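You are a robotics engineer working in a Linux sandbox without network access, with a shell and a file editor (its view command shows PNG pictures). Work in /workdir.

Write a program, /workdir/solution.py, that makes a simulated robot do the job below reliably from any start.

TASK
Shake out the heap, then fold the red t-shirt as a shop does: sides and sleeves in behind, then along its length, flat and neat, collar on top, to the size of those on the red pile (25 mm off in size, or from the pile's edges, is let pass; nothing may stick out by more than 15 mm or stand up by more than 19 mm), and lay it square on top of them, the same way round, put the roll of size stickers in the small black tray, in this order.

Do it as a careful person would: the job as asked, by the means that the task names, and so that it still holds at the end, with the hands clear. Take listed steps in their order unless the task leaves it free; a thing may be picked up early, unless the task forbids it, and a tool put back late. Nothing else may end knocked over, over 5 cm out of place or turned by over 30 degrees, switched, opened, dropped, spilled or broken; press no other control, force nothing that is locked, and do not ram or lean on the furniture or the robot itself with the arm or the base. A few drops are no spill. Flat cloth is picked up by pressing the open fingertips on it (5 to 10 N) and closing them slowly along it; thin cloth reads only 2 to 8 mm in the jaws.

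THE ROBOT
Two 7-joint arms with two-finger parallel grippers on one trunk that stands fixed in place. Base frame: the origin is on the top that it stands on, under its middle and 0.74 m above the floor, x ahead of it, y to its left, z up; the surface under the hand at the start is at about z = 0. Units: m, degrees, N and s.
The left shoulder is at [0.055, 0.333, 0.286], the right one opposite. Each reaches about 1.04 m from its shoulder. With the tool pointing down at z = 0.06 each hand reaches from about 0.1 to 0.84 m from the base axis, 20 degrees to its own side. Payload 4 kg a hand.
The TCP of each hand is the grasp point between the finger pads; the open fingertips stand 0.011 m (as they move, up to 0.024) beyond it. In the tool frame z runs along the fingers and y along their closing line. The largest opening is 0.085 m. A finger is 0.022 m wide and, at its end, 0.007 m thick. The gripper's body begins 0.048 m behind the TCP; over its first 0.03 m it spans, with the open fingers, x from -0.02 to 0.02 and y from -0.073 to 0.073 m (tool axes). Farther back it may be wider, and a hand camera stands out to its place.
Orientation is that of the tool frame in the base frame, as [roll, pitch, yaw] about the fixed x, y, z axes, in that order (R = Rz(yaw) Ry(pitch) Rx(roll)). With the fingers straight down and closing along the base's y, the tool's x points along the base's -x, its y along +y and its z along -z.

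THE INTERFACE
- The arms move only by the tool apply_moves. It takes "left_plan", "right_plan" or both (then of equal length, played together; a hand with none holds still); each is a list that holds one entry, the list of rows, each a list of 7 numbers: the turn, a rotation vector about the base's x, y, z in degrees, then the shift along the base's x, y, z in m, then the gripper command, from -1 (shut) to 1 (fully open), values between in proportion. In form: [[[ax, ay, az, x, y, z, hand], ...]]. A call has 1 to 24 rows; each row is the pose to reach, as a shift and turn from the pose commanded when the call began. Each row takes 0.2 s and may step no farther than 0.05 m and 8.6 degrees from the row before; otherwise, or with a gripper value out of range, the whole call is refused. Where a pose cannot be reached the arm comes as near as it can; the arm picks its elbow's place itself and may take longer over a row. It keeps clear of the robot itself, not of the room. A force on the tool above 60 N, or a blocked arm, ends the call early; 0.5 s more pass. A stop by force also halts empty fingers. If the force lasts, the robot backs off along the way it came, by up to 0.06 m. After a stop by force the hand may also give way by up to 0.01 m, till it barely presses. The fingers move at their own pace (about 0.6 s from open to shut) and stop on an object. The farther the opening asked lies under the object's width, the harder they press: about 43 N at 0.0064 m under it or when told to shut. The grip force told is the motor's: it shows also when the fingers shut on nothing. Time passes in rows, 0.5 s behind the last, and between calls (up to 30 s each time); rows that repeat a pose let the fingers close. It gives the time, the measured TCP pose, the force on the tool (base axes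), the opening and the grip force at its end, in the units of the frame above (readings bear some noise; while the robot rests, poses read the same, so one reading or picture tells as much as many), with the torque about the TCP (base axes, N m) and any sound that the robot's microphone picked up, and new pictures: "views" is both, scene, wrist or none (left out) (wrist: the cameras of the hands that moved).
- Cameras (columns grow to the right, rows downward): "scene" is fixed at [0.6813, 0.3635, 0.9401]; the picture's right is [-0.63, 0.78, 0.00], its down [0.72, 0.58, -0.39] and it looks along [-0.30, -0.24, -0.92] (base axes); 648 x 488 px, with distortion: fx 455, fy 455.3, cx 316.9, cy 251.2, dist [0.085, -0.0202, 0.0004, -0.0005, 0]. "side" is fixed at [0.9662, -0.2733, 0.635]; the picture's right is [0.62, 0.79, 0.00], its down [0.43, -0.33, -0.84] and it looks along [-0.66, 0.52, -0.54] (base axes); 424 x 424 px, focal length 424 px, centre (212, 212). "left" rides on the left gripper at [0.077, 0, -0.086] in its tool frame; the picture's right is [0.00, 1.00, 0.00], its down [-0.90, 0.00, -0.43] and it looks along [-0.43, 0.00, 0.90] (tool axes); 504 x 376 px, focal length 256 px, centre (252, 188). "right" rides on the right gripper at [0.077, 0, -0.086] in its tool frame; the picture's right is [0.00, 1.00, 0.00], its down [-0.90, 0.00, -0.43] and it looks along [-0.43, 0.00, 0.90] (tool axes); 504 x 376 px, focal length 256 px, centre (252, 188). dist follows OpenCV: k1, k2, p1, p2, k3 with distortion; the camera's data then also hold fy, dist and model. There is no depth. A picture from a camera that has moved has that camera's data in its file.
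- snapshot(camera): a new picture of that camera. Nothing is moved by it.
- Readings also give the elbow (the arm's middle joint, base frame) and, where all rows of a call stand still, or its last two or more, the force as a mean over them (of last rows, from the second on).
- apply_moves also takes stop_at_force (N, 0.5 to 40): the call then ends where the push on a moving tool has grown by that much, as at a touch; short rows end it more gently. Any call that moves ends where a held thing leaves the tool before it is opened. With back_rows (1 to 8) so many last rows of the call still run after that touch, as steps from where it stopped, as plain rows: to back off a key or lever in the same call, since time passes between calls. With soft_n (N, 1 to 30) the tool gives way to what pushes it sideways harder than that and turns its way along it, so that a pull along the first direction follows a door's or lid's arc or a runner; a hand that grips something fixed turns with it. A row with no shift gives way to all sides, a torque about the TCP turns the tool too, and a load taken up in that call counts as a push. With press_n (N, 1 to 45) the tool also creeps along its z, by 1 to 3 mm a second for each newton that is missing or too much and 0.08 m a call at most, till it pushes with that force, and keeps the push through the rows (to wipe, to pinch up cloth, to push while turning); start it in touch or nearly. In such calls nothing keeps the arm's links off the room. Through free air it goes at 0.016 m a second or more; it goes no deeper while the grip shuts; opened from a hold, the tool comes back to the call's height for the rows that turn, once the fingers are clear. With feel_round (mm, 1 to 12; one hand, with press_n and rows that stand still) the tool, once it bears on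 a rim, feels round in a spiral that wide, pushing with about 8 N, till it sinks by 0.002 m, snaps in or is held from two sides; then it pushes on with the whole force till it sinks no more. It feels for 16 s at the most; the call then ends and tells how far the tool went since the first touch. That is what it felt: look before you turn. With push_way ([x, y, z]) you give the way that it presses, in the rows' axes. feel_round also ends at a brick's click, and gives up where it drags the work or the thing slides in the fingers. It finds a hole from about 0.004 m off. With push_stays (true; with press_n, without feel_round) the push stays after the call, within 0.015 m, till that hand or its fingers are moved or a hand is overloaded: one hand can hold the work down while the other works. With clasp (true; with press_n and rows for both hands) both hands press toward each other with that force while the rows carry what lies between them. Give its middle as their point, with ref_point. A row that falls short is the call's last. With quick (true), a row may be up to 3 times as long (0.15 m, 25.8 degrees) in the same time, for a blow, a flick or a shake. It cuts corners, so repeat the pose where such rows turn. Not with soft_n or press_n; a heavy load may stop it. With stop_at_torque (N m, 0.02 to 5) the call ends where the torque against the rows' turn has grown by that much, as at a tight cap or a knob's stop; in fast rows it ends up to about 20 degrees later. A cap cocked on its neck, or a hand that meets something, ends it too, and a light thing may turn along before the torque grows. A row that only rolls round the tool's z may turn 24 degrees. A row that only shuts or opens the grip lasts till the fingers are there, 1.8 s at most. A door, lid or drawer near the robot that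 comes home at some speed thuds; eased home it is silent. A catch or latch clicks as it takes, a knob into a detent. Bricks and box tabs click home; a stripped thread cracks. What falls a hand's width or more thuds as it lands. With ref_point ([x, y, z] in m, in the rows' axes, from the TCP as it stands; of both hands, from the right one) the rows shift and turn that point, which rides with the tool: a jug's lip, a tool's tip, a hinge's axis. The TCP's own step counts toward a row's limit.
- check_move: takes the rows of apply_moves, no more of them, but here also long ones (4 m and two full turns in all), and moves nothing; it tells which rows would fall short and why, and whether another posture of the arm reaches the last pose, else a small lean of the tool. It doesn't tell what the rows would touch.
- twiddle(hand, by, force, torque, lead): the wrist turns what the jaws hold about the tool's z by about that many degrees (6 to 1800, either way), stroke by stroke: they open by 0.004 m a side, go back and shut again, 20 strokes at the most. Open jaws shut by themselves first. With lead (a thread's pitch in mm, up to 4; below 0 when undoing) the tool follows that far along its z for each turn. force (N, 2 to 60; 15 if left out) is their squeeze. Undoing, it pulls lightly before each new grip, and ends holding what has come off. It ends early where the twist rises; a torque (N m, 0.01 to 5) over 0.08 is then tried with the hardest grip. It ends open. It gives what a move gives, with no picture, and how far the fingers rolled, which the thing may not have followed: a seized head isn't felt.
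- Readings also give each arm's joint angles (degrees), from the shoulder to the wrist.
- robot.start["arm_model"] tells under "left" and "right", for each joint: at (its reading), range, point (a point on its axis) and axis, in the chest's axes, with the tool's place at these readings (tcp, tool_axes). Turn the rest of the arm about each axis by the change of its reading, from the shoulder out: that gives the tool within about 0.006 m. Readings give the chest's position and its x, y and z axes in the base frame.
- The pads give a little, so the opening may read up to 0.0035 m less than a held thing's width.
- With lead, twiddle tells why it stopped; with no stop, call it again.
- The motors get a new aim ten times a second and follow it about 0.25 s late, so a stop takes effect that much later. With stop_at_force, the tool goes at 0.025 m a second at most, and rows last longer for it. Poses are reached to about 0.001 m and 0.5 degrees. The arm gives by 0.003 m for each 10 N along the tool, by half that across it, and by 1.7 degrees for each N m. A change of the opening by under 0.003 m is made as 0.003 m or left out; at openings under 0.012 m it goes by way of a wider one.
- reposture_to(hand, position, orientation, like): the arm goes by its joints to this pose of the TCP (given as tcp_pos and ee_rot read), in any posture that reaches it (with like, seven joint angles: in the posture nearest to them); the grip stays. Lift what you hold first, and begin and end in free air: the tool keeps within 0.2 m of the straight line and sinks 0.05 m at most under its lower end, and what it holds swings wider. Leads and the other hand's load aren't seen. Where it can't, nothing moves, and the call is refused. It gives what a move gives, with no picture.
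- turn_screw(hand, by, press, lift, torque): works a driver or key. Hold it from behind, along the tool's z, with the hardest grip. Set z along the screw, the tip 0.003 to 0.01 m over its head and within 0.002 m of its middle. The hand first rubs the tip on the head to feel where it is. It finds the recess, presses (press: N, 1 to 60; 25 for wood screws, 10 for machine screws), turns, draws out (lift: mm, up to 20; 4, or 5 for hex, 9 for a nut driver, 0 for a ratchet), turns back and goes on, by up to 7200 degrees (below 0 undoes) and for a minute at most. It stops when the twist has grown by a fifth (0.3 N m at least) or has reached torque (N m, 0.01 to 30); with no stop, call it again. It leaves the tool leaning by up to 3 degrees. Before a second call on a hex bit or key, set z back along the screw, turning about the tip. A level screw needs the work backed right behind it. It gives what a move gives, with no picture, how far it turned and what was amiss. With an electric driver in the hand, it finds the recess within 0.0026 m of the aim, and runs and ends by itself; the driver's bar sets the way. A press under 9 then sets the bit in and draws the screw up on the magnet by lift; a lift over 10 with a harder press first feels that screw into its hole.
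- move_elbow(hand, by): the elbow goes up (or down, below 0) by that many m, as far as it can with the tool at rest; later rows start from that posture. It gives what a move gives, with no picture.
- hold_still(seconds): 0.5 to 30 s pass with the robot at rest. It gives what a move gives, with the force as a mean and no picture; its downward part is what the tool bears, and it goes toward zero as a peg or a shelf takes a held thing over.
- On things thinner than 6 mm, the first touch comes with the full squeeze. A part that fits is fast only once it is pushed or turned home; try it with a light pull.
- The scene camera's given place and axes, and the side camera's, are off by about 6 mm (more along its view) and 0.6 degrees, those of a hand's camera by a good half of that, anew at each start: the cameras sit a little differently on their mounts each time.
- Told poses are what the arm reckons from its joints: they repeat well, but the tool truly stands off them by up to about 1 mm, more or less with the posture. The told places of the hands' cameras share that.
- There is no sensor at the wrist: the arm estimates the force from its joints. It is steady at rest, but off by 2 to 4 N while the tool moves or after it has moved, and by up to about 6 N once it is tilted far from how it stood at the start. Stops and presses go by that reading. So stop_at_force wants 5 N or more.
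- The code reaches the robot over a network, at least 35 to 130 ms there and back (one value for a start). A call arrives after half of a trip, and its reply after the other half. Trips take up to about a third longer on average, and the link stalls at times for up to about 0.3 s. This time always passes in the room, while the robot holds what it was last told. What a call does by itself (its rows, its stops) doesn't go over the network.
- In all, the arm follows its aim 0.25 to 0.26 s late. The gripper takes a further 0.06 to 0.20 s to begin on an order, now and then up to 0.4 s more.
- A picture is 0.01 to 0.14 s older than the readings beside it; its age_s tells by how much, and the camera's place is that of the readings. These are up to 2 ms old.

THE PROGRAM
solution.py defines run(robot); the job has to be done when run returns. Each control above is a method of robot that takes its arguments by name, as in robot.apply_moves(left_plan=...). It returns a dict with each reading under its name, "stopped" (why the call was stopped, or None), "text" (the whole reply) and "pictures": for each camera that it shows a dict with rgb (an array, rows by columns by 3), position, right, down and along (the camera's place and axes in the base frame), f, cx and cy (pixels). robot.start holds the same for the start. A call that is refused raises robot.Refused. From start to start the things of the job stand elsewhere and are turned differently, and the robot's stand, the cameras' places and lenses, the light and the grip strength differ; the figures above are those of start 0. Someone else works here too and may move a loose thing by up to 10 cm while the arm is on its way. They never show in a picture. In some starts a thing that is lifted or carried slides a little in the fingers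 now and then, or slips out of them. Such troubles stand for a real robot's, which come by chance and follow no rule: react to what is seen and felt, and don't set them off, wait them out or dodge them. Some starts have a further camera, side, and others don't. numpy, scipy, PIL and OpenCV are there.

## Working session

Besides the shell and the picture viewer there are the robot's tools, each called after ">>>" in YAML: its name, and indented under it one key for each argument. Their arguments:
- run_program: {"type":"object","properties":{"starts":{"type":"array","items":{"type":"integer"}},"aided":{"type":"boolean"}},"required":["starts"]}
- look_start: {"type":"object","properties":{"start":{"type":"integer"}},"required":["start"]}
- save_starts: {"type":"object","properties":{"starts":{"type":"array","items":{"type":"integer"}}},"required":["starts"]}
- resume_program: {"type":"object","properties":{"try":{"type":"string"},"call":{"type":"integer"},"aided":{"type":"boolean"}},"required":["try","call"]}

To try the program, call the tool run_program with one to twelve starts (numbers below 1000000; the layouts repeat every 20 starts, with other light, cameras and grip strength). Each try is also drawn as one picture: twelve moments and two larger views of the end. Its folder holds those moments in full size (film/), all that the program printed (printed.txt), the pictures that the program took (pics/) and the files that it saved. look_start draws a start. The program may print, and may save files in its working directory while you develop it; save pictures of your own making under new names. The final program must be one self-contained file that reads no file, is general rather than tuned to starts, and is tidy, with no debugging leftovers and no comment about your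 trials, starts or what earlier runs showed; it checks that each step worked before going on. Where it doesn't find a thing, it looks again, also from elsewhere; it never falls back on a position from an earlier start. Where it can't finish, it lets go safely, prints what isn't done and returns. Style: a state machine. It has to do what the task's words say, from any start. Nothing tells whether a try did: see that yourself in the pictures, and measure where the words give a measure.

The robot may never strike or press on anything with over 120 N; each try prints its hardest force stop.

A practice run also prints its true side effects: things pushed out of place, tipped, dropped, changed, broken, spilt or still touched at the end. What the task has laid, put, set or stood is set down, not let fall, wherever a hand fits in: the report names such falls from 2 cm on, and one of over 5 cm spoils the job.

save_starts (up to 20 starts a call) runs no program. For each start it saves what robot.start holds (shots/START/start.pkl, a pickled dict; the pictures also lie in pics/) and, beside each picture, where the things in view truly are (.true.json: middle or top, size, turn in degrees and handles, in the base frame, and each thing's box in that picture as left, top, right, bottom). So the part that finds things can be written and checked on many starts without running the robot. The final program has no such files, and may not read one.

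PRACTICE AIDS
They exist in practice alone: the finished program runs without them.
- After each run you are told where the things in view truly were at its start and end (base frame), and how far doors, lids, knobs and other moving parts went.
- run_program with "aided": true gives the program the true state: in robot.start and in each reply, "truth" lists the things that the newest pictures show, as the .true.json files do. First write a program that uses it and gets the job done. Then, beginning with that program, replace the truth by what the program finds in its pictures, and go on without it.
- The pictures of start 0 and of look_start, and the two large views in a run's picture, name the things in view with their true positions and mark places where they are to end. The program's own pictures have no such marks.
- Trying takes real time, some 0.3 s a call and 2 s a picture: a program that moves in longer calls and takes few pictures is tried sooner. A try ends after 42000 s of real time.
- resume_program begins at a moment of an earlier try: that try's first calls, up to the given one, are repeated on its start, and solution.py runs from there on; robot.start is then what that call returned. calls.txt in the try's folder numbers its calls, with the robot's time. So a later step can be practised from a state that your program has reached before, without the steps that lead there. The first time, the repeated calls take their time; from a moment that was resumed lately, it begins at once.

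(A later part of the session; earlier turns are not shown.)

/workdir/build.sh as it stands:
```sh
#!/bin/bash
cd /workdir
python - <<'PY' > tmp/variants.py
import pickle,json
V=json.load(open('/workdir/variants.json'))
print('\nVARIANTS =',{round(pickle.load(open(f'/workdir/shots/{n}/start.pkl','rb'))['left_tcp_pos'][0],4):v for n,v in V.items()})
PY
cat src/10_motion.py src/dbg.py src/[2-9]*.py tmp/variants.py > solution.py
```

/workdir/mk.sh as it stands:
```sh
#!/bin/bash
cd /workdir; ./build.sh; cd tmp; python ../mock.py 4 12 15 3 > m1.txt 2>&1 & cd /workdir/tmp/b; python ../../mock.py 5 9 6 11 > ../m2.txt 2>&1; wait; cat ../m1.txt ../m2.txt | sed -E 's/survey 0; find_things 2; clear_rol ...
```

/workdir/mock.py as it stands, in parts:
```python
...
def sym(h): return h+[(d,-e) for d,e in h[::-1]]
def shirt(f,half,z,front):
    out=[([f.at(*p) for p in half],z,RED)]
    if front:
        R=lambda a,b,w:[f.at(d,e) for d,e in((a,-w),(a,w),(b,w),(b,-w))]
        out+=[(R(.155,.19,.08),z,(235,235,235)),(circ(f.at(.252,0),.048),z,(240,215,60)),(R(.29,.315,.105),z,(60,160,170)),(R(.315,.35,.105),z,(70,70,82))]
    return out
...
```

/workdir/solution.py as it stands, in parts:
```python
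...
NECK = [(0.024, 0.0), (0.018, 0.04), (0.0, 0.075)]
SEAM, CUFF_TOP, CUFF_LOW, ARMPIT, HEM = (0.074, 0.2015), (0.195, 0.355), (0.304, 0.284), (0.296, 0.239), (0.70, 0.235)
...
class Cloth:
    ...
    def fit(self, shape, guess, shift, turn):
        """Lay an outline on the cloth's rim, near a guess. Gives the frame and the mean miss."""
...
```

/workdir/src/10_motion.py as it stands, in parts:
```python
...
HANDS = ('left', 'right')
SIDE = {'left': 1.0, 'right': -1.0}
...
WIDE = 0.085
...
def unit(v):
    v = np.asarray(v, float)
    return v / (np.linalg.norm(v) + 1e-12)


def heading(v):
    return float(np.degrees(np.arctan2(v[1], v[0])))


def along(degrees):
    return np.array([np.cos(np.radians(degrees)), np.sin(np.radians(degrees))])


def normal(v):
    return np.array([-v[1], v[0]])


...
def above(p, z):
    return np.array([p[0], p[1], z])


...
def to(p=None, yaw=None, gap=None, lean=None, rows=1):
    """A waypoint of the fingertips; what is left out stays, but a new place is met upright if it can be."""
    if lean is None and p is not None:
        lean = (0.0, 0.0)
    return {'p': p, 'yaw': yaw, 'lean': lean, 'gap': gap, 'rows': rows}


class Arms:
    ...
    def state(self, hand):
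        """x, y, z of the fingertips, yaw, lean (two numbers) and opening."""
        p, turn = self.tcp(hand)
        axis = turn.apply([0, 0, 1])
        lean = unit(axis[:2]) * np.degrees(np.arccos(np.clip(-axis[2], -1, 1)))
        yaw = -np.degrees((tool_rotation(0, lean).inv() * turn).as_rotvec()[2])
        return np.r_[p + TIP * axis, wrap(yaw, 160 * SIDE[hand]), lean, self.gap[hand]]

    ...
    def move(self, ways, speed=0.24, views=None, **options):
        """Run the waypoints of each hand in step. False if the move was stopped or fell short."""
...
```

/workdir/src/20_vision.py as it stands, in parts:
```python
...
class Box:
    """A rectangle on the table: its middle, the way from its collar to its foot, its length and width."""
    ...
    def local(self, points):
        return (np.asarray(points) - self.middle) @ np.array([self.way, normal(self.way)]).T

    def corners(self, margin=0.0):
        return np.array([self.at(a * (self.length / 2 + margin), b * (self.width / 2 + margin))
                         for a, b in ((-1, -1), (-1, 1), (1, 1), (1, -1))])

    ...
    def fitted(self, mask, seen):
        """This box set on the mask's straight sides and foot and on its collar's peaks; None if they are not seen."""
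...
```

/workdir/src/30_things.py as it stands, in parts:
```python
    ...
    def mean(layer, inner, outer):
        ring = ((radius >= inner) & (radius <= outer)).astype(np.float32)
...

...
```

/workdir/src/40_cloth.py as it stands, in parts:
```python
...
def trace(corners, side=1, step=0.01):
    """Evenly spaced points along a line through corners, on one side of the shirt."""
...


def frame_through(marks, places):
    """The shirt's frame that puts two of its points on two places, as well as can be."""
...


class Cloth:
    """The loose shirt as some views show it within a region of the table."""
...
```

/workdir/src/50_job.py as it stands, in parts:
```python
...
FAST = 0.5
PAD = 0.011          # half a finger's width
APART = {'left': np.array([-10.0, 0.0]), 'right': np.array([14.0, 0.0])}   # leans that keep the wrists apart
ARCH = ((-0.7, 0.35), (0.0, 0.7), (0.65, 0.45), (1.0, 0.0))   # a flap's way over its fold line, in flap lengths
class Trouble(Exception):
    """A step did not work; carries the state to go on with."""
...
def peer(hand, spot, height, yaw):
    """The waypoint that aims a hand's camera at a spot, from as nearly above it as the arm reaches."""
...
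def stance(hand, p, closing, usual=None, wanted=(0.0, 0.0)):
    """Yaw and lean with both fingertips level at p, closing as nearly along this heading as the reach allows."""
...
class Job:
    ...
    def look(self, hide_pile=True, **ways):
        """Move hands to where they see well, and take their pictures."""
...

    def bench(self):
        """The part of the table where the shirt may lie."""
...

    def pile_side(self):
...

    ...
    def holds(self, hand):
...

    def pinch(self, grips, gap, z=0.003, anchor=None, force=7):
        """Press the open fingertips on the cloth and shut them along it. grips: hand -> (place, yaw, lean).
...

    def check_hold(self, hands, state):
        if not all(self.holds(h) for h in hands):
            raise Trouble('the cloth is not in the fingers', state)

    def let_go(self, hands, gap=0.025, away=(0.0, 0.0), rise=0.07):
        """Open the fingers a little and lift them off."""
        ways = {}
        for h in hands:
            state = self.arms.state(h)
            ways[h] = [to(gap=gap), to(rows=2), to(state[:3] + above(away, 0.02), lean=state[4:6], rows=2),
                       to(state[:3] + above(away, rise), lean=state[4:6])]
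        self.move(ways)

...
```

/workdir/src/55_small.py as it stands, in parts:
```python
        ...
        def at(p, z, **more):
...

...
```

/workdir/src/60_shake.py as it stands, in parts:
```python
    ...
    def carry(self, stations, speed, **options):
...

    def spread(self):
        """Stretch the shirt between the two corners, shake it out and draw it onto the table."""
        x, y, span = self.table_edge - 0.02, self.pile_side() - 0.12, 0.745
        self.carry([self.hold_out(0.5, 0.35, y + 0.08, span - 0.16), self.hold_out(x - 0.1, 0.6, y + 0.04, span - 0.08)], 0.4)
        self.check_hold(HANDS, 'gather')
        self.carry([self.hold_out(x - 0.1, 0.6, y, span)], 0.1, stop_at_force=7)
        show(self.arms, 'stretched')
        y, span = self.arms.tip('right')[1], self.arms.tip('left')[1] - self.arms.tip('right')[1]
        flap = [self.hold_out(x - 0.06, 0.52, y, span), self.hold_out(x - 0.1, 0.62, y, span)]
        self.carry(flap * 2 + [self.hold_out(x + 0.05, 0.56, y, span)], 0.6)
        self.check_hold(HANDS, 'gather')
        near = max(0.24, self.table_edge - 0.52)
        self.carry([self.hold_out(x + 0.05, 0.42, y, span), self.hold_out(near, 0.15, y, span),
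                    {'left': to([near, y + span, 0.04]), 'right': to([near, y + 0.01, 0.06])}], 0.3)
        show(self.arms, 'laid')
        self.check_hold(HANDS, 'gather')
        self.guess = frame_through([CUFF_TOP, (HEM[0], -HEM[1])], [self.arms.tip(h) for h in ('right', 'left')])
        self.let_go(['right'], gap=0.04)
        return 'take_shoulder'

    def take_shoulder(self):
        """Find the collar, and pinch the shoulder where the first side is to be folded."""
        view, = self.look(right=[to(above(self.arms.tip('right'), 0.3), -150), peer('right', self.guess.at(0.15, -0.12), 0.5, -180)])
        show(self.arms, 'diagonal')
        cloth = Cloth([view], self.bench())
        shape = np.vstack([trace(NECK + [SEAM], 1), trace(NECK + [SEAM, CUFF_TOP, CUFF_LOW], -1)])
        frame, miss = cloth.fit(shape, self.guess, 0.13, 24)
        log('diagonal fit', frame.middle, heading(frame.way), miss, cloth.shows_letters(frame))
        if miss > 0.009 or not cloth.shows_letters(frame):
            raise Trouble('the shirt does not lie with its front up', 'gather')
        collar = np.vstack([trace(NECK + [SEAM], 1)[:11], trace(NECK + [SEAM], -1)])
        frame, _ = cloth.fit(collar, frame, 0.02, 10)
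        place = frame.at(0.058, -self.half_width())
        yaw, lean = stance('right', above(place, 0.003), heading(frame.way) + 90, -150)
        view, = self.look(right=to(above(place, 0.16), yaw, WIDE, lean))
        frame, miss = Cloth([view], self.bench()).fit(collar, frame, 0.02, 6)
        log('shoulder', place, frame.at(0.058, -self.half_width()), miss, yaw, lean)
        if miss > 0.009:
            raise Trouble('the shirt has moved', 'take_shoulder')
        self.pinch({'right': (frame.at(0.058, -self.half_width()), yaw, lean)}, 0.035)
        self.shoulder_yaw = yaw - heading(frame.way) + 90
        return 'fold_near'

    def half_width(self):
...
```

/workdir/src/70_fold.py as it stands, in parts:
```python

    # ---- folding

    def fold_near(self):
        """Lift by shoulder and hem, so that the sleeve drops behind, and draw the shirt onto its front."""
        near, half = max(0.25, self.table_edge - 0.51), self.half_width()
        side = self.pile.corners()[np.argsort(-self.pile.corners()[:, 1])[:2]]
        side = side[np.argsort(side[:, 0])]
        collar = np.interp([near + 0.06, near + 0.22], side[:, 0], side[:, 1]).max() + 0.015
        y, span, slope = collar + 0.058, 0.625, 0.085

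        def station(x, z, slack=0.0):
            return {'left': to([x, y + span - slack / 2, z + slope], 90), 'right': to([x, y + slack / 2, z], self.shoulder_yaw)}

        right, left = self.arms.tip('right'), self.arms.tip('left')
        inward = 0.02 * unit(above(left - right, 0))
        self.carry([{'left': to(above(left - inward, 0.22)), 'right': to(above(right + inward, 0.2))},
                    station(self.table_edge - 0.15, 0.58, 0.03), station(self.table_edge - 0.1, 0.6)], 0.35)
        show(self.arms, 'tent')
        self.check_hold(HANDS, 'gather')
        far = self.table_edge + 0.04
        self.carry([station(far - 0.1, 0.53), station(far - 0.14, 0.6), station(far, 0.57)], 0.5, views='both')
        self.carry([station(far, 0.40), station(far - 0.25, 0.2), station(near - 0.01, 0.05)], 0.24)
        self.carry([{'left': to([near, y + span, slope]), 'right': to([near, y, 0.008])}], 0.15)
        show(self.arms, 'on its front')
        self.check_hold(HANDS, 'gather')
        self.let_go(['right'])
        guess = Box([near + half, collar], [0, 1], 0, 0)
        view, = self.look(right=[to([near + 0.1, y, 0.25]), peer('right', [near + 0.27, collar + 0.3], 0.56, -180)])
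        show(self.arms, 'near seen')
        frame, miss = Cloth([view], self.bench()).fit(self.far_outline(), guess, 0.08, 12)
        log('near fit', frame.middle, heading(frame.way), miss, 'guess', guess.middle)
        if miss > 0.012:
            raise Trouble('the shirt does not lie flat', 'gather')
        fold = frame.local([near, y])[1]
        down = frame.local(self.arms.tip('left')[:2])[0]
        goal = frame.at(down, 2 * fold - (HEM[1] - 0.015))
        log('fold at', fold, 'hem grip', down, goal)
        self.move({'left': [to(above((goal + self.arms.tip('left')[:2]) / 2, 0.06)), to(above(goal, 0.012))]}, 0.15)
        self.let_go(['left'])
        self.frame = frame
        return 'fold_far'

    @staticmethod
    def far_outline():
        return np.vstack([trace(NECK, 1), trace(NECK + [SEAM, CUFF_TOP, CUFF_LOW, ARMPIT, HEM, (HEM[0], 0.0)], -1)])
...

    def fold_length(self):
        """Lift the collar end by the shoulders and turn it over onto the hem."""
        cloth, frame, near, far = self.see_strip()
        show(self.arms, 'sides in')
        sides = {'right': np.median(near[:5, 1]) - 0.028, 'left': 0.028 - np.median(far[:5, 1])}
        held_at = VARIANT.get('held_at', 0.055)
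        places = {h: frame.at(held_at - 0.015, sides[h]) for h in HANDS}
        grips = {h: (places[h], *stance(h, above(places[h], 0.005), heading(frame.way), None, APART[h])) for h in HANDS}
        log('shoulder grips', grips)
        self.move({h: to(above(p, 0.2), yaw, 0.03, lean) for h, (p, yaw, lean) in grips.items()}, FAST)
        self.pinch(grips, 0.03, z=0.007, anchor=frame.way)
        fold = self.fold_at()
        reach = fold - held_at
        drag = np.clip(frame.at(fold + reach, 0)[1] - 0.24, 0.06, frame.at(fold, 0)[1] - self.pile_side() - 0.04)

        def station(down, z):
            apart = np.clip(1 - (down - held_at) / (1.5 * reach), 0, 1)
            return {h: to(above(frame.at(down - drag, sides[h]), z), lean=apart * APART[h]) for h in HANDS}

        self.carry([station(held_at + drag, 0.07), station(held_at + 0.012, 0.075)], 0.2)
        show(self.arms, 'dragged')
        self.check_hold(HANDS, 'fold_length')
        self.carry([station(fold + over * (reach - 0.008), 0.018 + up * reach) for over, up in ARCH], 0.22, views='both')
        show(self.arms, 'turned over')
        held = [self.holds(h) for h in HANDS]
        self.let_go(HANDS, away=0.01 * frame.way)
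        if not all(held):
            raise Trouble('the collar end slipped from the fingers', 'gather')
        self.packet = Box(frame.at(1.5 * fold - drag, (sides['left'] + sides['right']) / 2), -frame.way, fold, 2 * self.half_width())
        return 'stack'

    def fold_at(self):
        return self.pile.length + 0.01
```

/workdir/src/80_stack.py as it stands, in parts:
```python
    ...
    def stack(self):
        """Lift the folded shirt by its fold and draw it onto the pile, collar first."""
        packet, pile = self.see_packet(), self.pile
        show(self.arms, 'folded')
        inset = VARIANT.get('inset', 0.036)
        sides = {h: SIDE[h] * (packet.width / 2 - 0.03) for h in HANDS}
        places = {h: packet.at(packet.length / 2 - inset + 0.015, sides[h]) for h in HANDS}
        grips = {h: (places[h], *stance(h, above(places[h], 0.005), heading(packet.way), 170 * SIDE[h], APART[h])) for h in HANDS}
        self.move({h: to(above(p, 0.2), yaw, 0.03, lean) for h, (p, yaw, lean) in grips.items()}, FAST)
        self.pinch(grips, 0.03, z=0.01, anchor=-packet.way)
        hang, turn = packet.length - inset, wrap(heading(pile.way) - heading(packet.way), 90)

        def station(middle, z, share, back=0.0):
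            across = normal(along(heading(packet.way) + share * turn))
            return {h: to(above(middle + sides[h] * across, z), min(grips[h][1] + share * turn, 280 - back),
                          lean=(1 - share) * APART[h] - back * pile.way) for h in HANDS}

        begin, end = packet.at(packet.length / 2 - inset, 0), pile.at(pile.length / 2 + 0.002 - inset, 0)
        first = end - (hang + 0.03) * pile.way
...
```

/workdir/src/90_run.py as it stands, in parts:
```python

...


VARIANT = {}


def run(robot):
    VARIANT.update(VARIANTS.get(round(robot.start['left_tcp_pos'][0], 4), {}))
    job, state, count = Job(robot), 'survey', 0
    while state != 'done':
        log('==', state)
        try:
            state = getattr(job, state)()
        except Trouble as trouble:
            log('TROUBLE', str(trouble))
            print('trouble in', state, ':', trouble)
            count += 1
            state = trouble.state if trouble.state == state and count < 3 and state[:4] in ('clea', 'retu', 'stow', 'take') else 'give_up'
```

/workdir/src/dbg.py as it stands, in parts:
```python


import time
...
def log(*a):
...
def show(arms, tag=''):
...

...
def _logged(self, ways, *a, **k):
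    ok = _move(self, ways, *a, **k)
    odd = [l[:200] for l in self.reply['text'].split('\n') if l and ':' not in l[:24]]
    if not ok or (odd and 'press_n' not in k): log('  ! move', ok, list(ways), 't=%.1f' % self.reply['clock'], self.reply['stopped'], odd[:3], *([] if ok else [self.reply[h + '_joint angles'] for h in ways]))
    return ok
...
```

```bash
cd /workdir && python3 - <<'E'
s=open('src/70_fold.py').read()
tail=s[s.index('    @staticmethod\n    def far_outline'):]
head='''
    # ---- folding

    def near_line(self):
        """Where the side nearest to the robot is to be folded."""
        return float(np.clip(self.table_edge - 0.53, 0.225, 0.26))

    def turn_over(self):
        """Lift by shoulder and hem, so that the sleeve drops behind, and draw the shirt onto its front."""
        near = self.near_line() + 0.04
        side = self.pile.corners()[np.argsort(-self.pile.corners()[:, 1])[:2]]
        side = side[np.argsort(side[:, 0])]
        y = np.interp([near + 0.02, near + 0.2], side[:, 0], side[:, 1]).max() + 0.015 + SHOULDER_GRIP
        span = 0.618

        def station(x, z, slack=0.0, ahead=0.0):
            return {'left': to([x - ahead, y + span - slack / 2, z + 0.08], 90), 'right': to([x, y + slack / 2, z], self.shoulder_yaw)}

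        right, left = self.arms.tip('right'), self.arms.tip('left')
        inward = 0.02 * unit(above(left - right, 0))
        self.carry([{'left': to(above(left - inward, 0.22)), 'right': to(above(right + inward, 0.2))},
                    station(self.table_edge - 0.15, 0.58, 0.03), station(self.table_edge - 0.1, 0.6)], 0.35)
        show(self.arms, 'tent')
        self.check_hold(HANDS, 'gather')
        far = self.table_edge + 0.04
        self.carry([station(far - 0.1, 0.53), station(far - 0.14, 0.6), station(far, 0.57)], 0.5)
        self.carry([station(far, 0.40), station(far - 0.25, 0.2, ahead=0.01), station(near + 0.08, 0.05, ahead=0.02),
                    station(near + 0.03, 0.014, ahead=0.02), station(near, 0.008, ahead=0.02)], 0.24)
        show(self.arms, 'on its front')
        self.check_hold(HANDS, 'gather')
        self.move({'left': [to([near + 0.02, y + span, 0.07]), to([near + VARIANT.get('corner', 0.055), y + span, 0.016])]}, 0.15)
        self.let_go(['left'])
        self.frame = Box([near + self.half_width() - 0.01, y - SHOULDER_GRIP], [0, 1], 0, 0)
        return 'fold_near'

    def fold_near(self):
        """Take the hem where it is folded, let the near side hang straight, and lay the fold down taut."""
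        frame = self.frame
        view, = self.look(left=[to(above(self.arms.tip('left'), 0.2)), peer('left', frame.at(0.6, 0.0), 0.45, 180)])
        cloth = Cloth([view], self.bench())
        end = Box(frame.at(HEM[0] - 0.1, 0.0), frame.way, 0.2, 2 * self.half_width())
        side, hem = end.edge(cloth.mask, cloth.seen, 1, 1, 0.08), end.edge(cloth.mask, cloth.seen, 0, 1, 0.06)
        show(self.arms, 'corner over')
        if min(len(side), len(hem)) < 8:
            raise Trouble('the hem is not seen', 'gather')
        corner = end.at(np.median(hem[-8:, 1]) - 0.024, np.median(side[-6:, 1]))
        log('hem fold', corner, side[::4, 1], hem[::4, 1], 'far', cloth.tip(frame.way - normal(frame.way)))
        self.take_edges({'left': corner}, -normal(frame.way), 0.006, {'left': 90})
        near, (left, right) = self.near_line(), (self.arms.tip(h) for h in HANDS)
        span = np.linalg.norm(left - right) + 0.002

        def station(x, z):
            return {'left': to([x, right[1] + span, z], 90), 'right': to([x, right[1], z])}

        self.carry([station(right[0] + 0.08, 0.09), station(near + 0.34, 0.3)], 0.3)
        self.carry([station(near + 0.33, 0.27), station(near + 0.34, 0.31)] * 2, 0.4)
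        show(self.arms, 'hung')
        self.check_hold(HANDS, 'gather')
        self.carry([station(near + 0.075, 0.05), station(near + 0.025, 0.014), station(near, 0.008)], 0.2)
        show(self.arms, 'laid again')
        self.let_go(HANDS, away=0.006 * normal(frame.way), smooth=VARIANT.get('smooth'))
        self.frame = Box([near + self.half_width() - 0.01, frame.middle[1]], frame.way, 0, 0)
        return 'fold_far'

    def see_shirt(self, across=-0.08):
        """Look at the whole length of the shirt."""
        ways = {h: [to(above(self.arms.tip(h), max(0.2, self.arms.tip(h)[2]))),
                    to(above(self.frame.at(0.35 + 0.24 * SIDE[h], across), 0.42), 270 * SIDE[h], WIDE)] for h in HANDS}
        return Cloth(self.look(**ways), self.bench())

    def pull_sleeve_in(self, over):
        """Draw the far sleeve, which hangs over the table's edge by so much, onto the table."""
        across = CUFF_TOP[1] - over - 0.025
        place = self.frame.at(np.interp(across, [SEAM[1], CUFF_TOP[1]], [SEAM[0], CUFF_TOP[0]]) + 0.04, -across)
        yaw, lean = stance('right', above(place, 0.003), heading(self.frame.way))
        self.move({'right': to(above(place, 0.2), yaw, 0.03, lean)}, FAST)
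        self.pinch({'right': (place, yaw, lean)}, 0.03)
        pull = (over + 0.025) * normal(self.frame.way)
        self.move({'right': [to(above(place + 0.4 * pull, 0.03)), to(above(place + pull, 0.016))]}, 0.15)
        self.let_go(['right'])

    def fold_far(self):
        """Fold the far side and its sleeve over onto the back."""
        cloth, half = self.see_shirt(), self.half_width()
        show(self.arms, 'near folded')
        shape = np.vstack([trace(NECK[:3], 1), trace(NECK + [SEAM, CUFF_TOP, CUFF_LOW, ARMPIT, HEM, (HEM[0], 0.0)], -1)])
        frame, miss = cloth.fit(shape, self.frame, 0.06, 10)
        edge = Box(frame.at(0.36, 0), frame.way, 0.7, 2 * half).edge(cloth.mask, cloth.seen, 1, 1, 0.09)
        log('far fit', frame.middle, heading(frame.way), miss, 'near edge', edge[::3, 1])
        if miss > 0.012 or len(edge) < 10:
            raise Trouble('the shirt does not lie flat', 'gather')
        slope, offset = np.polyfit(edge[:, 0] + 0.36, edge[:, 1], 1)
        strip = Box(frame.at(0, offset - half), along(heading(frame.way) + np.degrees(slope)), 0, 0)
        self.frame, inward = frame, normal(strip.way)
        cuff = frame.at(CUFF_TOP[0], -CUFF_TOP[1])
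        over = cuff[0] - self.table_edge
        if over > 0.004:
            self.pull_sleeve_in(over)
            cloth = self.see_shirt()
            show(self.arms, 'pulled in')
        corner = cloth.tip(strip.way - inward, frame.at(HEM[0], -HEM[1]), 0.07)
        tip = cloth.tip(-inward - 0.3 * strip.way, cuff, 0.18)
        if corner is None or tip is None:
            raise Trouble('the far corners are not seen', 'gather')
        places = {'left': corner - 0.016 * strip.way + 0.016 * inward, 'right': tip + 0.006 * strip.way + 0.018 * inward}
        grips = {'left': (places['left'], *stance('left', above(places['left'], 0.003), heading(inward), 90)),
                 'right': (places['right'], *stance('right', above(places['right'], 0.003), heading(strip.way)))}
        log('far grips', grips, 'tip', tip, 'cuff', cuff, 'strip', strip.middle, heading(strip.way))
        self.move({h: to(above(p, 0.2), yaw, 0.03, lean) for h, (p, yaw, lean) in grips.items()}, FAST)
        self.pinch(grips, 0.03, anchor=inward)
        self.check_hold(HANDS, 'fold_far')
        flat = {'left': self.arms.tip('left')[:2], 'right': places['right'] + (cuff - tip) * (over > 0.004)}
        ways = {}
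        for hand, taken_up in (('left', 0.004), ('right', 0.045)):
            down, across = strip.local(flat[hand])
            flap = -half - across - taken_up
            ways[hand] = [to(above(strip.at(down, share * flap - half), 0.018 + up * flap)) for share, up in ARCH]
        self.move(ways, 0.2)
        show(self.arms, 'far over')
        held = [self.holds(h) for h in HANDS]
        self.let_go(HANDS, away=0.01 * inward)
        if not all(held):
            raise Trouble('the far side slipped from the fingers', 'fold_far')
        self.frame = strip
        return 'fold_length'
'''
rest='''
    def fold_length(self):
        """Lift the collar end by the shoulders and turn it over onto the hem."""
        cloth = self.see_shirt(0.0)
        show(self.arms, 'sides in')
        strip = Box(self.frame.at(HEM[0] / 2, 0), self.frame.way, HEM[0], 2 * self.half_width()).fitted(cloth.mask, cloth.seen)
        if strip is None:
            raise Trouble('the folded sides are not seen', 'gather')
        top = strip.edge(cloth.mask, cloth.seen, 0, -1, 0.06)
        log('strip', strip.middle, heading(strip.way), strip.length, strip.width, 'top', top[::3, 1],
            'near', strip.edge(cloth.mask, cloth.seen, 1, 1)[::3, 1], 'far', strip.edge(cloth.mask, cloth.seen, 1, -1)[::3, 1])
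        frame = Box(strip.at(-strip.length / 2, 0), strip.way, 0, 0)
        sides = {h: -SIDE[h] * (strip.width / 2 - 0.028) for h in HANDS}
        shoulders = {h: strip.at(-np.interp(sides[h], top[:, 0], top[:, 1]), sides[h]) for h in HANDS}
        self.take_edges(shoulders, frame.way, 0.007, leans=APART)
        held_at = {h: frame.local(self.arms.tip(h)[:2])[0] for h in HANDS}
        fold = self.pile.length + 0.015
        drag = np.clip(frame.at(2 * fold - 0.06, 0)[1] - 0.24, 0.06, frame.at(fold, 0)[1] - self.pile_side() - 0.06)
        log('held at', held_at, 'fold', fold, 'drag', drag)

        def station(share, z, moved=drag):
            apart = np.clip(0.33 - share / 1.5, 0, 1)
            return {h: to(above(frame.at(fold + share * (fold - held_at[h]) - moved, sides[h]), z), lean=apart * APART[h]) for h in HANDS}

        self.carry([station(-1, 0.07, 0.0), station(-1, 0.07, drag - 0.04)], 0.2)
        show(self.arms, 'dragged')
        self.check_hold(HANDS, 'fold_length')
        high = VARIANT.get('arch', 1.0) * (fold - 0.06)
        self.carry([station(share, max(0.016 + up * high, 0.08 * (share < 0))) for share, up in ARCH], 0.22, views='both')
        show(self.arms, 'turned over')
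        held = [self.holds(h) for h in HANDS]
        self.let_go(HANDS, away=0.01 * frame.way, smooth=VARIANT.get('smooth'))
        if not all(held):
            raise Trouble('the collar end slipped from the fingers', 'gather')
        self.packet = Box(frame.at(1.5 * fold - drag, 0), -frame.way, fold, strip.width)
        return 'stack'
'''
open('src/70_fold.py','w').write(head+rest)

s=open('src/50_job.py').read()
s=s.replace("PAD = 0.011          # half a finger's width\n","SHOULDER_GRIP = 0.05   # how far down from the collar's peaks a shoulder is held\n")
s=s.replace('''    def check_hold(self''','''    def take_edges(self, edges, inward, z, usual=None, leans=None):
        """Pinch all layers at these points of an edge, closing across it; an empty hand tries again farther in."""
        gap, depth = VARIANT.get('edge', (0.045, 0.03))
        empty = list(edges)
        for gap, depth in ((gap, depth), (0.04, 0.045), (0.055, 0.045)):
            places = {h: edges[h] + (depth - gap / 2) * inward for h in empty}
            grips = {h: (p, *stance(h, above(p, z), heading(inward), (usual or {}).get(h), (leans or {}).get(h, (0.0, 0.0))))
                     for h, p in places.items()}
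            log('edge grips', grips, gap, depth)
            self.move({h: to(above(p, max(0.07, min(0.2, self.arms.tip(h)[2]))), yaw, gap, lean) for h, (p, yaw, lean) in grips.items()}, FAST)
            self.pinch(grips, gap, z, inward)
            empty = [h for h in empty if not self.holds(h)]
            if not empty:
                return
            self.let_go(empty)
        raise Trouble('the edge of the cloth cannot be pinched', 'gather')

    def check_hold(self''')
s=s.replace('''away=(0.0, 0.0), rise=0.07):
        """Open the fingers a little and lift them off."""
        ways = {}
''','''away=(0.0, 0.0), rise=0.07, smooth=False):
        """Open the fingers a little and lift them off."""
        if smooth:
            gap = 0.04
            self.move({h: [to(rows=3), to(self.arms.tip(h) + above(gap / 2 * unit(away), 0), gap=gap, lean=self.arms.state(h)[4:6], rows=4)]
                       for h in hands}, press_n=4)
            away = (0.0, 0.0)
        ways = {}
''')
open('src/50_job.py','w').write(s)

s=open('src/60_shake.py').read()
s=s.replace("""        self.guess = frame_through([CUFF_TOP, (HEM[0], -HEM[1])], [self.arms.tip(h) for h in ('right', 'left')])
""","""        drawn = np.array([0.15, 0.055, 0.0])   # the shirt comes to lie this much nearer than its held corners
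        self.guess = frame_through([CUFF_TOP, (HEM[0], -HEM[1])], [self.arms.tip(h) - drawn for h in ('right', 'left')])
""")
s=s.replace("peer('right', self.guess.at(0.15, -0.12), 0.5, -180)","peer('right', self.guess.at(0.12, -0.16), 0.5, -180)")
s=s.replace("""shape = np.vstack([trace(NECK + [SEAM], 1), trace(NECK + [SEAM, CUFF_TOP, CUFF_LOW], -1)])
        frame, miss = cloth.fit(shape, self.guess, 0.13, 24)""","""shape = np.vstack([trace(NECK[:3], 1), trace(NECK + [SEAM, CUFF_TOP, CUFF_LOW, ARMPIT, (0.4, HEM[1])], -1)])
        frame, miss = cloth.fit(shape, self.guess, 0.12, 20)""")
s=s.replace("if miss > 0.009 or not","if miss > 0.0085 or not")
s=s.replace("collar = np.vstack([trace(NECK + [SEAM], 1)[:11], trace(NECK + [SEAM], -1)])\n        frame, _ = cloth.fit(collar, frame, 0.02, 10)\n","collar = np.vstack([trace(NECK[:2], 1), trace(NECK + [SEAM, CUFF_TOP], -1)])\n")
s=s.replace("0.058, -self.half_width()","SHOULDER_GRIP, -self.half_width()").replace("return 'fold_near'","return 'turn_over'")
open('src/60_shake.py','w').write(s)

s=open('src/80_stack.py').read()
a=s.index("        inset = VARIANT"); b=s.index("        hang, turn")
s=s[:a]+"""        sides = {h: SIDE[h] * (packet.width / 2 - 0.03) for h in HANDS}
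        self.take_edges({h: packet.at(packet.length / 2, sides[h]) for h in HANDS}, -packet.way, 0.012, {h: 170 * SIDE[h] for h in HANDS}, APART)
        inset = packet.length / 2 - np.mean([packet.local(self.arms.tip(h)[:2])[0] for h in HANDS])
        yaws = {h: self.arms.state(h)[3] for h in HANDS}
"""+s[b:]
s=s.replace("grips[h][1] + share","yaws[h] + share")
open('src/80_stack.py','w').write(s)
s=open('src/dbg.py').read()
s=s.replace("if l and ':' not in l[:24]]","if l and ':' not in l[:24] and 'joints allow' not in l]")
open('src/dbg.py','w').write(s)
E
cat mock.py | head -120
```

```text
"""Kinematic robot + cartoon pictures: the shirt is drawn where the program expects it."""
import sys,warnings; sys.path.insert(0,'/workdir'); warnings.simplefilter('ignore')
from fake import *
import cv2, solution as P
from solution import along,normal,Box,above
OFF={0:(0,0),3:(0,0),1:(0,.1),9:(0,.1),4:(-.1,-.1),14:(-.1,-.1),5:(0,.2),11:(-.05,-.05),15:(-.05,-.05),12:(-.1,0),18:(-.1,0),6:(0,0)}
PILE={0:(.486,-.401,0),1:(.536,-.311,-3),3:(.481,-.4,11),4:(.342,-.465,4),5:(.521,-.22,2),6:(.468,-.411,-10),9:(.539,-.297,15),11:(.385,-.465,-5),12:(.409,-.453,2),14:(.366,-.446,-2),15:(.384,-.437,4),18:(.353,-.446,5)}
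RED=(175,55,55); circ=lambda c,r:[np.array(c)+r*along(a) for a in range(0,360,15)]
def sym(h): return h+[(d,-e) for d,e in h[::-1]]
def shirt(f,half,z,front):
    out=[([f.at(*p) for p in half],z,RED)]
    if front:
        R=lambda a,b,w:[f.at(d,e) for d,e in((a,-w),(a,w),(b,w),(b,-w))]
        out+=[(R(.155,.19,.08),z,(235,235,235)),(circ(f.at(.252,0),.048),z,(240,215,60)),(R(.29,.315,.105),z,(60,160,170)),(R(.315,.35,.105),z,(70,70,82))]
    return out
class Mock(Fake):
    def __init__(s,n):
        super().__init__(n); T={t['name']:t for t in s.truth}; s.o=np.array(OFF[n]); s.n=n; s.att=None
        s.obj={'roll':np.array(T['roll of size stickers']['centre'][:2]),'tray':np.array(T['small black tray']['centre'][:2])}; s.ty=T['small black tray']['yaw']; s.heap=np.array(T['red t-shirt']['centre'][:2]); s.tip=np.array(T['red t-shirt']['own_corners'][2][:2])
    def scene(s):
        F={}; f=sys._getframe()
        while f: F.setdefault(f.f_code.co_name,f.f_locals); f=f.f_back
        x,y,a=PILE[s.n]; w=along(a); L=[]; job=F['run'].get('job')
        short=lambda d:sym(P.NECK+[(.037,.138),(d,.138)]); full=P.NECK+[P.SEAM,P.CUFF_TOP,P.CUFF_LOW,P.ARMPIT,P.HEM]
        if 'fold_near' in F and 'guess' in F['fold_near']: s.fr=F['fold_near']['guess']
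        if 'shake' in F:
            if 'end' in F['shake']: t=F['shake']['top'][:2]; L+=[([t,t+[.06,-.12],t+[.03,-.4],t+[-.08,-.4],t+[-.06,-.1]],0,RED)]
        elif 'take_shoulder' in F: L+=shirt(job.guess,sym(full)[:11]+[(P.HEM[0],-P.HEM[1])][:0] if 0 else [p for p in sym(full) if p not in(P.HEM,P.ARMPIT,P.CUFF_LOW)],0,1)
        elif 'fold_near' in F or 'fold_far' in F:
            if hasattr(s,'fr'): L+=shirt(s.fr,short(.7)[:5]+sym(full)[8:],0,0)
        elif 'fold_length' in F: L+=shirt(s.fr,short(.7),0,0)
        elif 'stack' in F: L+=shirt(Box(job.packet.at(-.18,0),job.packet.way,0,0),short(.36),.01,1)
        elif not({'inspect','return_tray','stow_roll','spread'}&set(F)): d=P.unit(s.tip-s.heap); L+=[(circ(s.heap,.1),0,RED),([s.tip,s.heap+.06*normal(d),s.heap-.06*normal(d)],0,RED)]
        L+=shirt(Box(np.array([x,y])-.176*w,w,0,0),short(.352),.039,1)
        L+=[(Box(s.obj['tray'],along(s.ty),.11,.11).corners(),.022,(45,45,48)),(circ(s.obj['roll'],.026),.028,(240,240,240)),(circ(s.obj['roll'],.012),.028,(50,40,30))]
        return L+[(Box(s.o+[.395,.62],along(0),.22,.24).corners(),.1,(35,35,38))]
    def picture(s,h):
        x,R,_,_=s.arm[h].fk(s.q[h]); o=x+R@[.077,0,-.086]; A=np.array([[0,1,0],[-.9024,0,-.431],[-.431,0,.9024]])@R.T
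        v,u=np.indices((376,504)); d=np.dstack([(u-252)/256,(v-188)/256,u*0+1])@A; G=o+d*(-o[2]/np.minimum(d[...,2:],-1e-3))
        im=np.where((G[...,:1]<.78+s.o[0]),(160,130,95),(100,90,80)).astype(np.uint8).copy()
        for pts,z,c in s.scene():
            pts=np.array(pts); pts=np.vstack([np.linspace(a,b,8) for a,b in zip(pts,np.roll(pts,-1,0))]); q=(np.c_[pts,np.full(len(pts),z)]-o)@A.T; q=q[q[:,2]>.02]
            if len(q)>2: cv2.fillPoly(im,[np.round((q[:,:2]/q[:,2:]*256+[252,188])*8).astype(np.int32)],c,cv2.LINE_AA,3)
        return dict(rgb=im,position=o,right=A[0],down=A[1],along=A[2],f=256,cx=252,cy=188)
    def rep(s):
        d=super().rep()
        for h,a in s.arm.items(): d[h+'_elbow']=a.fk(s.q[h])[2][3].tolist()
        d['left_gripper_force']=20; d['truth']=[]; d['pictures']={}
        return d
    def apply_moves(s,views=None,**kw):
        tcp=lambda:s.arm['left'].fk(s.q['left'])[0]; a=tcp(); s.t+=5*('press_n' in kw); d=super().apply_moves(**kw); b=tcp()
        if s.att and s.w['left']>(.055 if s.att=='roll' else .01): s.att=None
        elif s.att: s.obj[s.att]=s.obj[s.att]+(b-a)[:2]
        elif b[2]<.04 and 'press_n' not in kw:
            if .04<s.w['left']<.05 and np.linalg.norm(b[:2]-s.obj['roll'])<.02: s.att='roll'
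            elif s.w['left']<.005 and np.linalg.norm(b[:2]-s.obj['tray'])<.07: s.att='tray'
        if views: d['pictures']={h:s.picture(h) for h in s.arm if views=='both' or kw.get(h+'_plan')}; s.last=d['pictures']
        return d
if __name__=='__main__':
    import builtins
    for n in map(int,sys.argv[1:]):
        m=Mock(n); print('start',n); P.VARIANT.clear()
        P.log=lambda *a,o=P.log:(o(*a),a[0]=='==' and print(a[1],m.ncall,end='; '))
        P.run(m); print('\ntime',round(m.t),'calls',m.ncall,{k:np.round(v,3) for k,v in m.obj.items()}); P.log=P.log.__kwdefaults__['o']
        for h,p in m.last.items(): cv2.imwrite(f'/workdir/tmp/mock_{h}.png',p['rgb'][:,:,::-1])
```

```bash
cd /workdir && python3 - <<'E'
s=open('mock.py').read()
s=s.replace("        if 'fold_near' in F and 'guess' in F['fold_near']: s.fr=F['fold_near']['guess']\n","        if {'fold_near','fold_far'}&set(F) and not 'over' in F.get('fold_far',{}): s.fr=job.frame\n")
s=s.replace("short(.7)[:5]+sym(full)[8:]","short(.672)[:6]+sym(full)[9:]").replace("short(.7)","short(.672)").replace("[(.037,.138),(d,.138)]","[(.03,.138),(d,.138)]")
open('mock.py','w').write(s)
s=open('src/90_run.py').read()
s=s.replace("""    while state != 'done':
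        log('==', state)
""","""    state = restore(job) or state
    while state != 'done':
        log('==', state)
        remember(job, state)
""")
open('src/90_run.py','w').write(s)
s=open('src/dbg.py').read()
s+='''
import pickle, base64
RESUME = None
def remember(job, state):
    d = {k: (('box', vars(v)) if isinstance(v, Box) else v) for k, v in vars(job).items() if k not in ('robot', 'arms', 'move')}
    with open('states.txt', 'a') as f:
        print(state, job.arms.reply['clock'], base64.b64encode(pickle.dumps((state, d, dict(job.arms.gap), dict(VARIANT)))).decode(), file=f)
def restore(job):
    if RESUME is None: return None
    state, d, gap, variant = pickle.loads(base64.b64decode(RESUME[0]))
    for k, v in d.items(): setattr(job, k, Box(**v[1]) if isinstance(v, tuple) and isinstance(v[0], str) and v[0] == 'box' else v)
    job.arms.gap.update(gap); VARIANT.clear(); VARIANT.update(variant); VARIANT.update(RESUME[1])
    return state
'''
open('src/dbg.py','w').write(s)
E
cat > resume.py <<'E'
"""resume.py RUN START STATE ['{variant}']: build solution.py so that it goes on from that state; prints the call number"""
import sys,subprocess
run,s,state=sys.argv[1:4]; d=f'runs/{int(run):03d}_start{s}'
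name,clock,blob=[l.split() for l in open(d+'/states.txt') if l.startswith(state+' ')][0]
subprocess.run('./build.sh'); open('solution.py','a').write(f'\nRESUME = ({blob!r}, {sys.argv[4] if len(sys.argv)>4 else {}})\n')
print(d,clock,[l.strip() for l in open(d+'/calls.txt') if l.split()[0].isdigit() and abs(float(l.split()[1])-float(clock))<0.5])
E
cat > variants.json <<'E'
{"0":{},"1":{"arch":0.45},"3":{"arch":0.45,"smooth":true},"4":{"edge":[0.035,0.04]},"5":{"smooth":true},"6":{"edge":[0.035,0.04],"arch":0.45},"9":{"edge":[0.04,0.022],"corner":0.07},"11":{"edge":[0.04,0.022],"arch":0.45},"12":{"arch":0.45,"corner":0.07},"14":{"smooth":true},"15":{"edge":[0.035,0.04],"smooth":true,"corner":0.04},"18":{"edge":[0.04,0.022],"smooth":true,"arch":0.45}}
E
./mk.sh | cut -c1-700
```

```text
start 4 clear_tray 11; gather 16; shake 24; spread 32; take_shoulder 37; turn_over 42; fold_near 47; fold_far 56; fold_length 70; trouble in fold_length : the folded sides are not seen give_up 71;  time 173 calls 72  
start 12 clear_tray 10; gather 15; shake 23; spread 31; take_shoulder 36; turn_over 41; fold_near 46; fold_far 55; fold_length 69; call 71 close -0.001 35 35; call 72 close 0.004 35 35; call 73 close 0.01 34 35; call 74 close 0.012 34 35; stack 77; call 79 close 0.019 23 35; call 80 close 0.021 23 35; call 81 close 0.007 23 31; call 82 close -0.013 23 31; call 83 close -0.082 22 43; call 84 close -0.071 23 41; call 85 close 0.023 51 18; inspect 86; return_tray 90; call 91 left short [0.025 3.194] [-175.  -34. -103.  102.  -48.   71.   86.] [0.42 0.59 0.23] stow_roll 95; call 98 left short [0.01  0.986] [-175.  -69. -103.   64.  -66.   88.   36.] [0.63 0.54 0.1 ]  time 245 calls 102  
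start 15 clear_tray 10; gather 15; shake 23; spread 31; take_shoulder 36; turn_over 41; fold_near 46; fold_far 56; fold_length 70; stack 79; call 81 close 0.006 23 35; call 82 close 0.012 23 35; call 83 close 0.001 23 31; call 84 close -0.015 23 31; call 85 close -0.086 22 42; call 86 close -0.073 23 41; inspect 88; return_tray 92; stow_roll 97;  time 259 calls 104  
start 3 clear_tray 10; gather 15; shake 23; spread 31; take_shoulder 36; turn_over 41; fold_near 46; fold_far 56; fold_length 63; stack 72; call 74 close 0.02 23 37; call 75 close 0.015 23 35; call 76 close 0.013 23 32; call 77 close -0.006 23 32; call 78 close -0.081 23 41; call 79 close -0.065 23 41; inspect 81; return_tray 85; call 86 left short [0.038 4.158] [-175.  -44. -106.   87.  -54.   78.   76.] [0.52 0.58 0.23] call 87 left short [0.006 0.595] [-175.  -65. -104.   65.  -62.   89.   39.] [0.62 0.54 0.13] stow_roll 90; call 93 left short [0.11  9.078] [-175.  -76.  -97.   37.  -77.   96.   22.] [0.74 0.45 0.1 ] call 94 left short [0.109 8.975] [-175.  -85.  -90.   37.  -87.   94.   
start 5 clear_tray 10; gather 15; shake 23; spread 31; take_shoulder 36; turn_over 41; fold_near 46; fold_far 56; fold_length 63; stack 72; inspect 81; return_tray 85; stow_roll 90;  time 244 calls 97  
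start 9 clear_tray 10; gather 15; shake 23; spread 31; take_shoulder 36; turn_over 41; fold_near 46; fold_far 55; fold_length 62; stack 70; inspect 79; return_tray 83; stow_roll 88;  time 230 calls 95  
start 6 clear_tray 10; gather 15; shake 23; spread 31; take_shoulder 36; turn_over 41; fold_near 46; fold_far 55; fold_length 62; stack 70; inspect 79; return_tray 83; stow_roll 88;  time 229 calls 95  
start 11 clear_tray 11; gather 16; shake 24; spread 32; take_shoulder 37; turn_over 42; fold_near 47; fold_far 56; fold_length 70; call 72 close -0.018 35 35; call 73 close -0.013 35 35; call 74 close -0.007 34 35; call 75 close -0.005 34 35; stack 78; call 80 close 0.023 23 35; call 81 close 0.023 23 35; call 82 close 0.008 23 31; call 83 close -0.011 23 32; call 84 close -0.083 23 41; call 85 close -0.058 23 41; inspect 87; return_tray 91; stow_roll 96;  time 245 calls 103  
```

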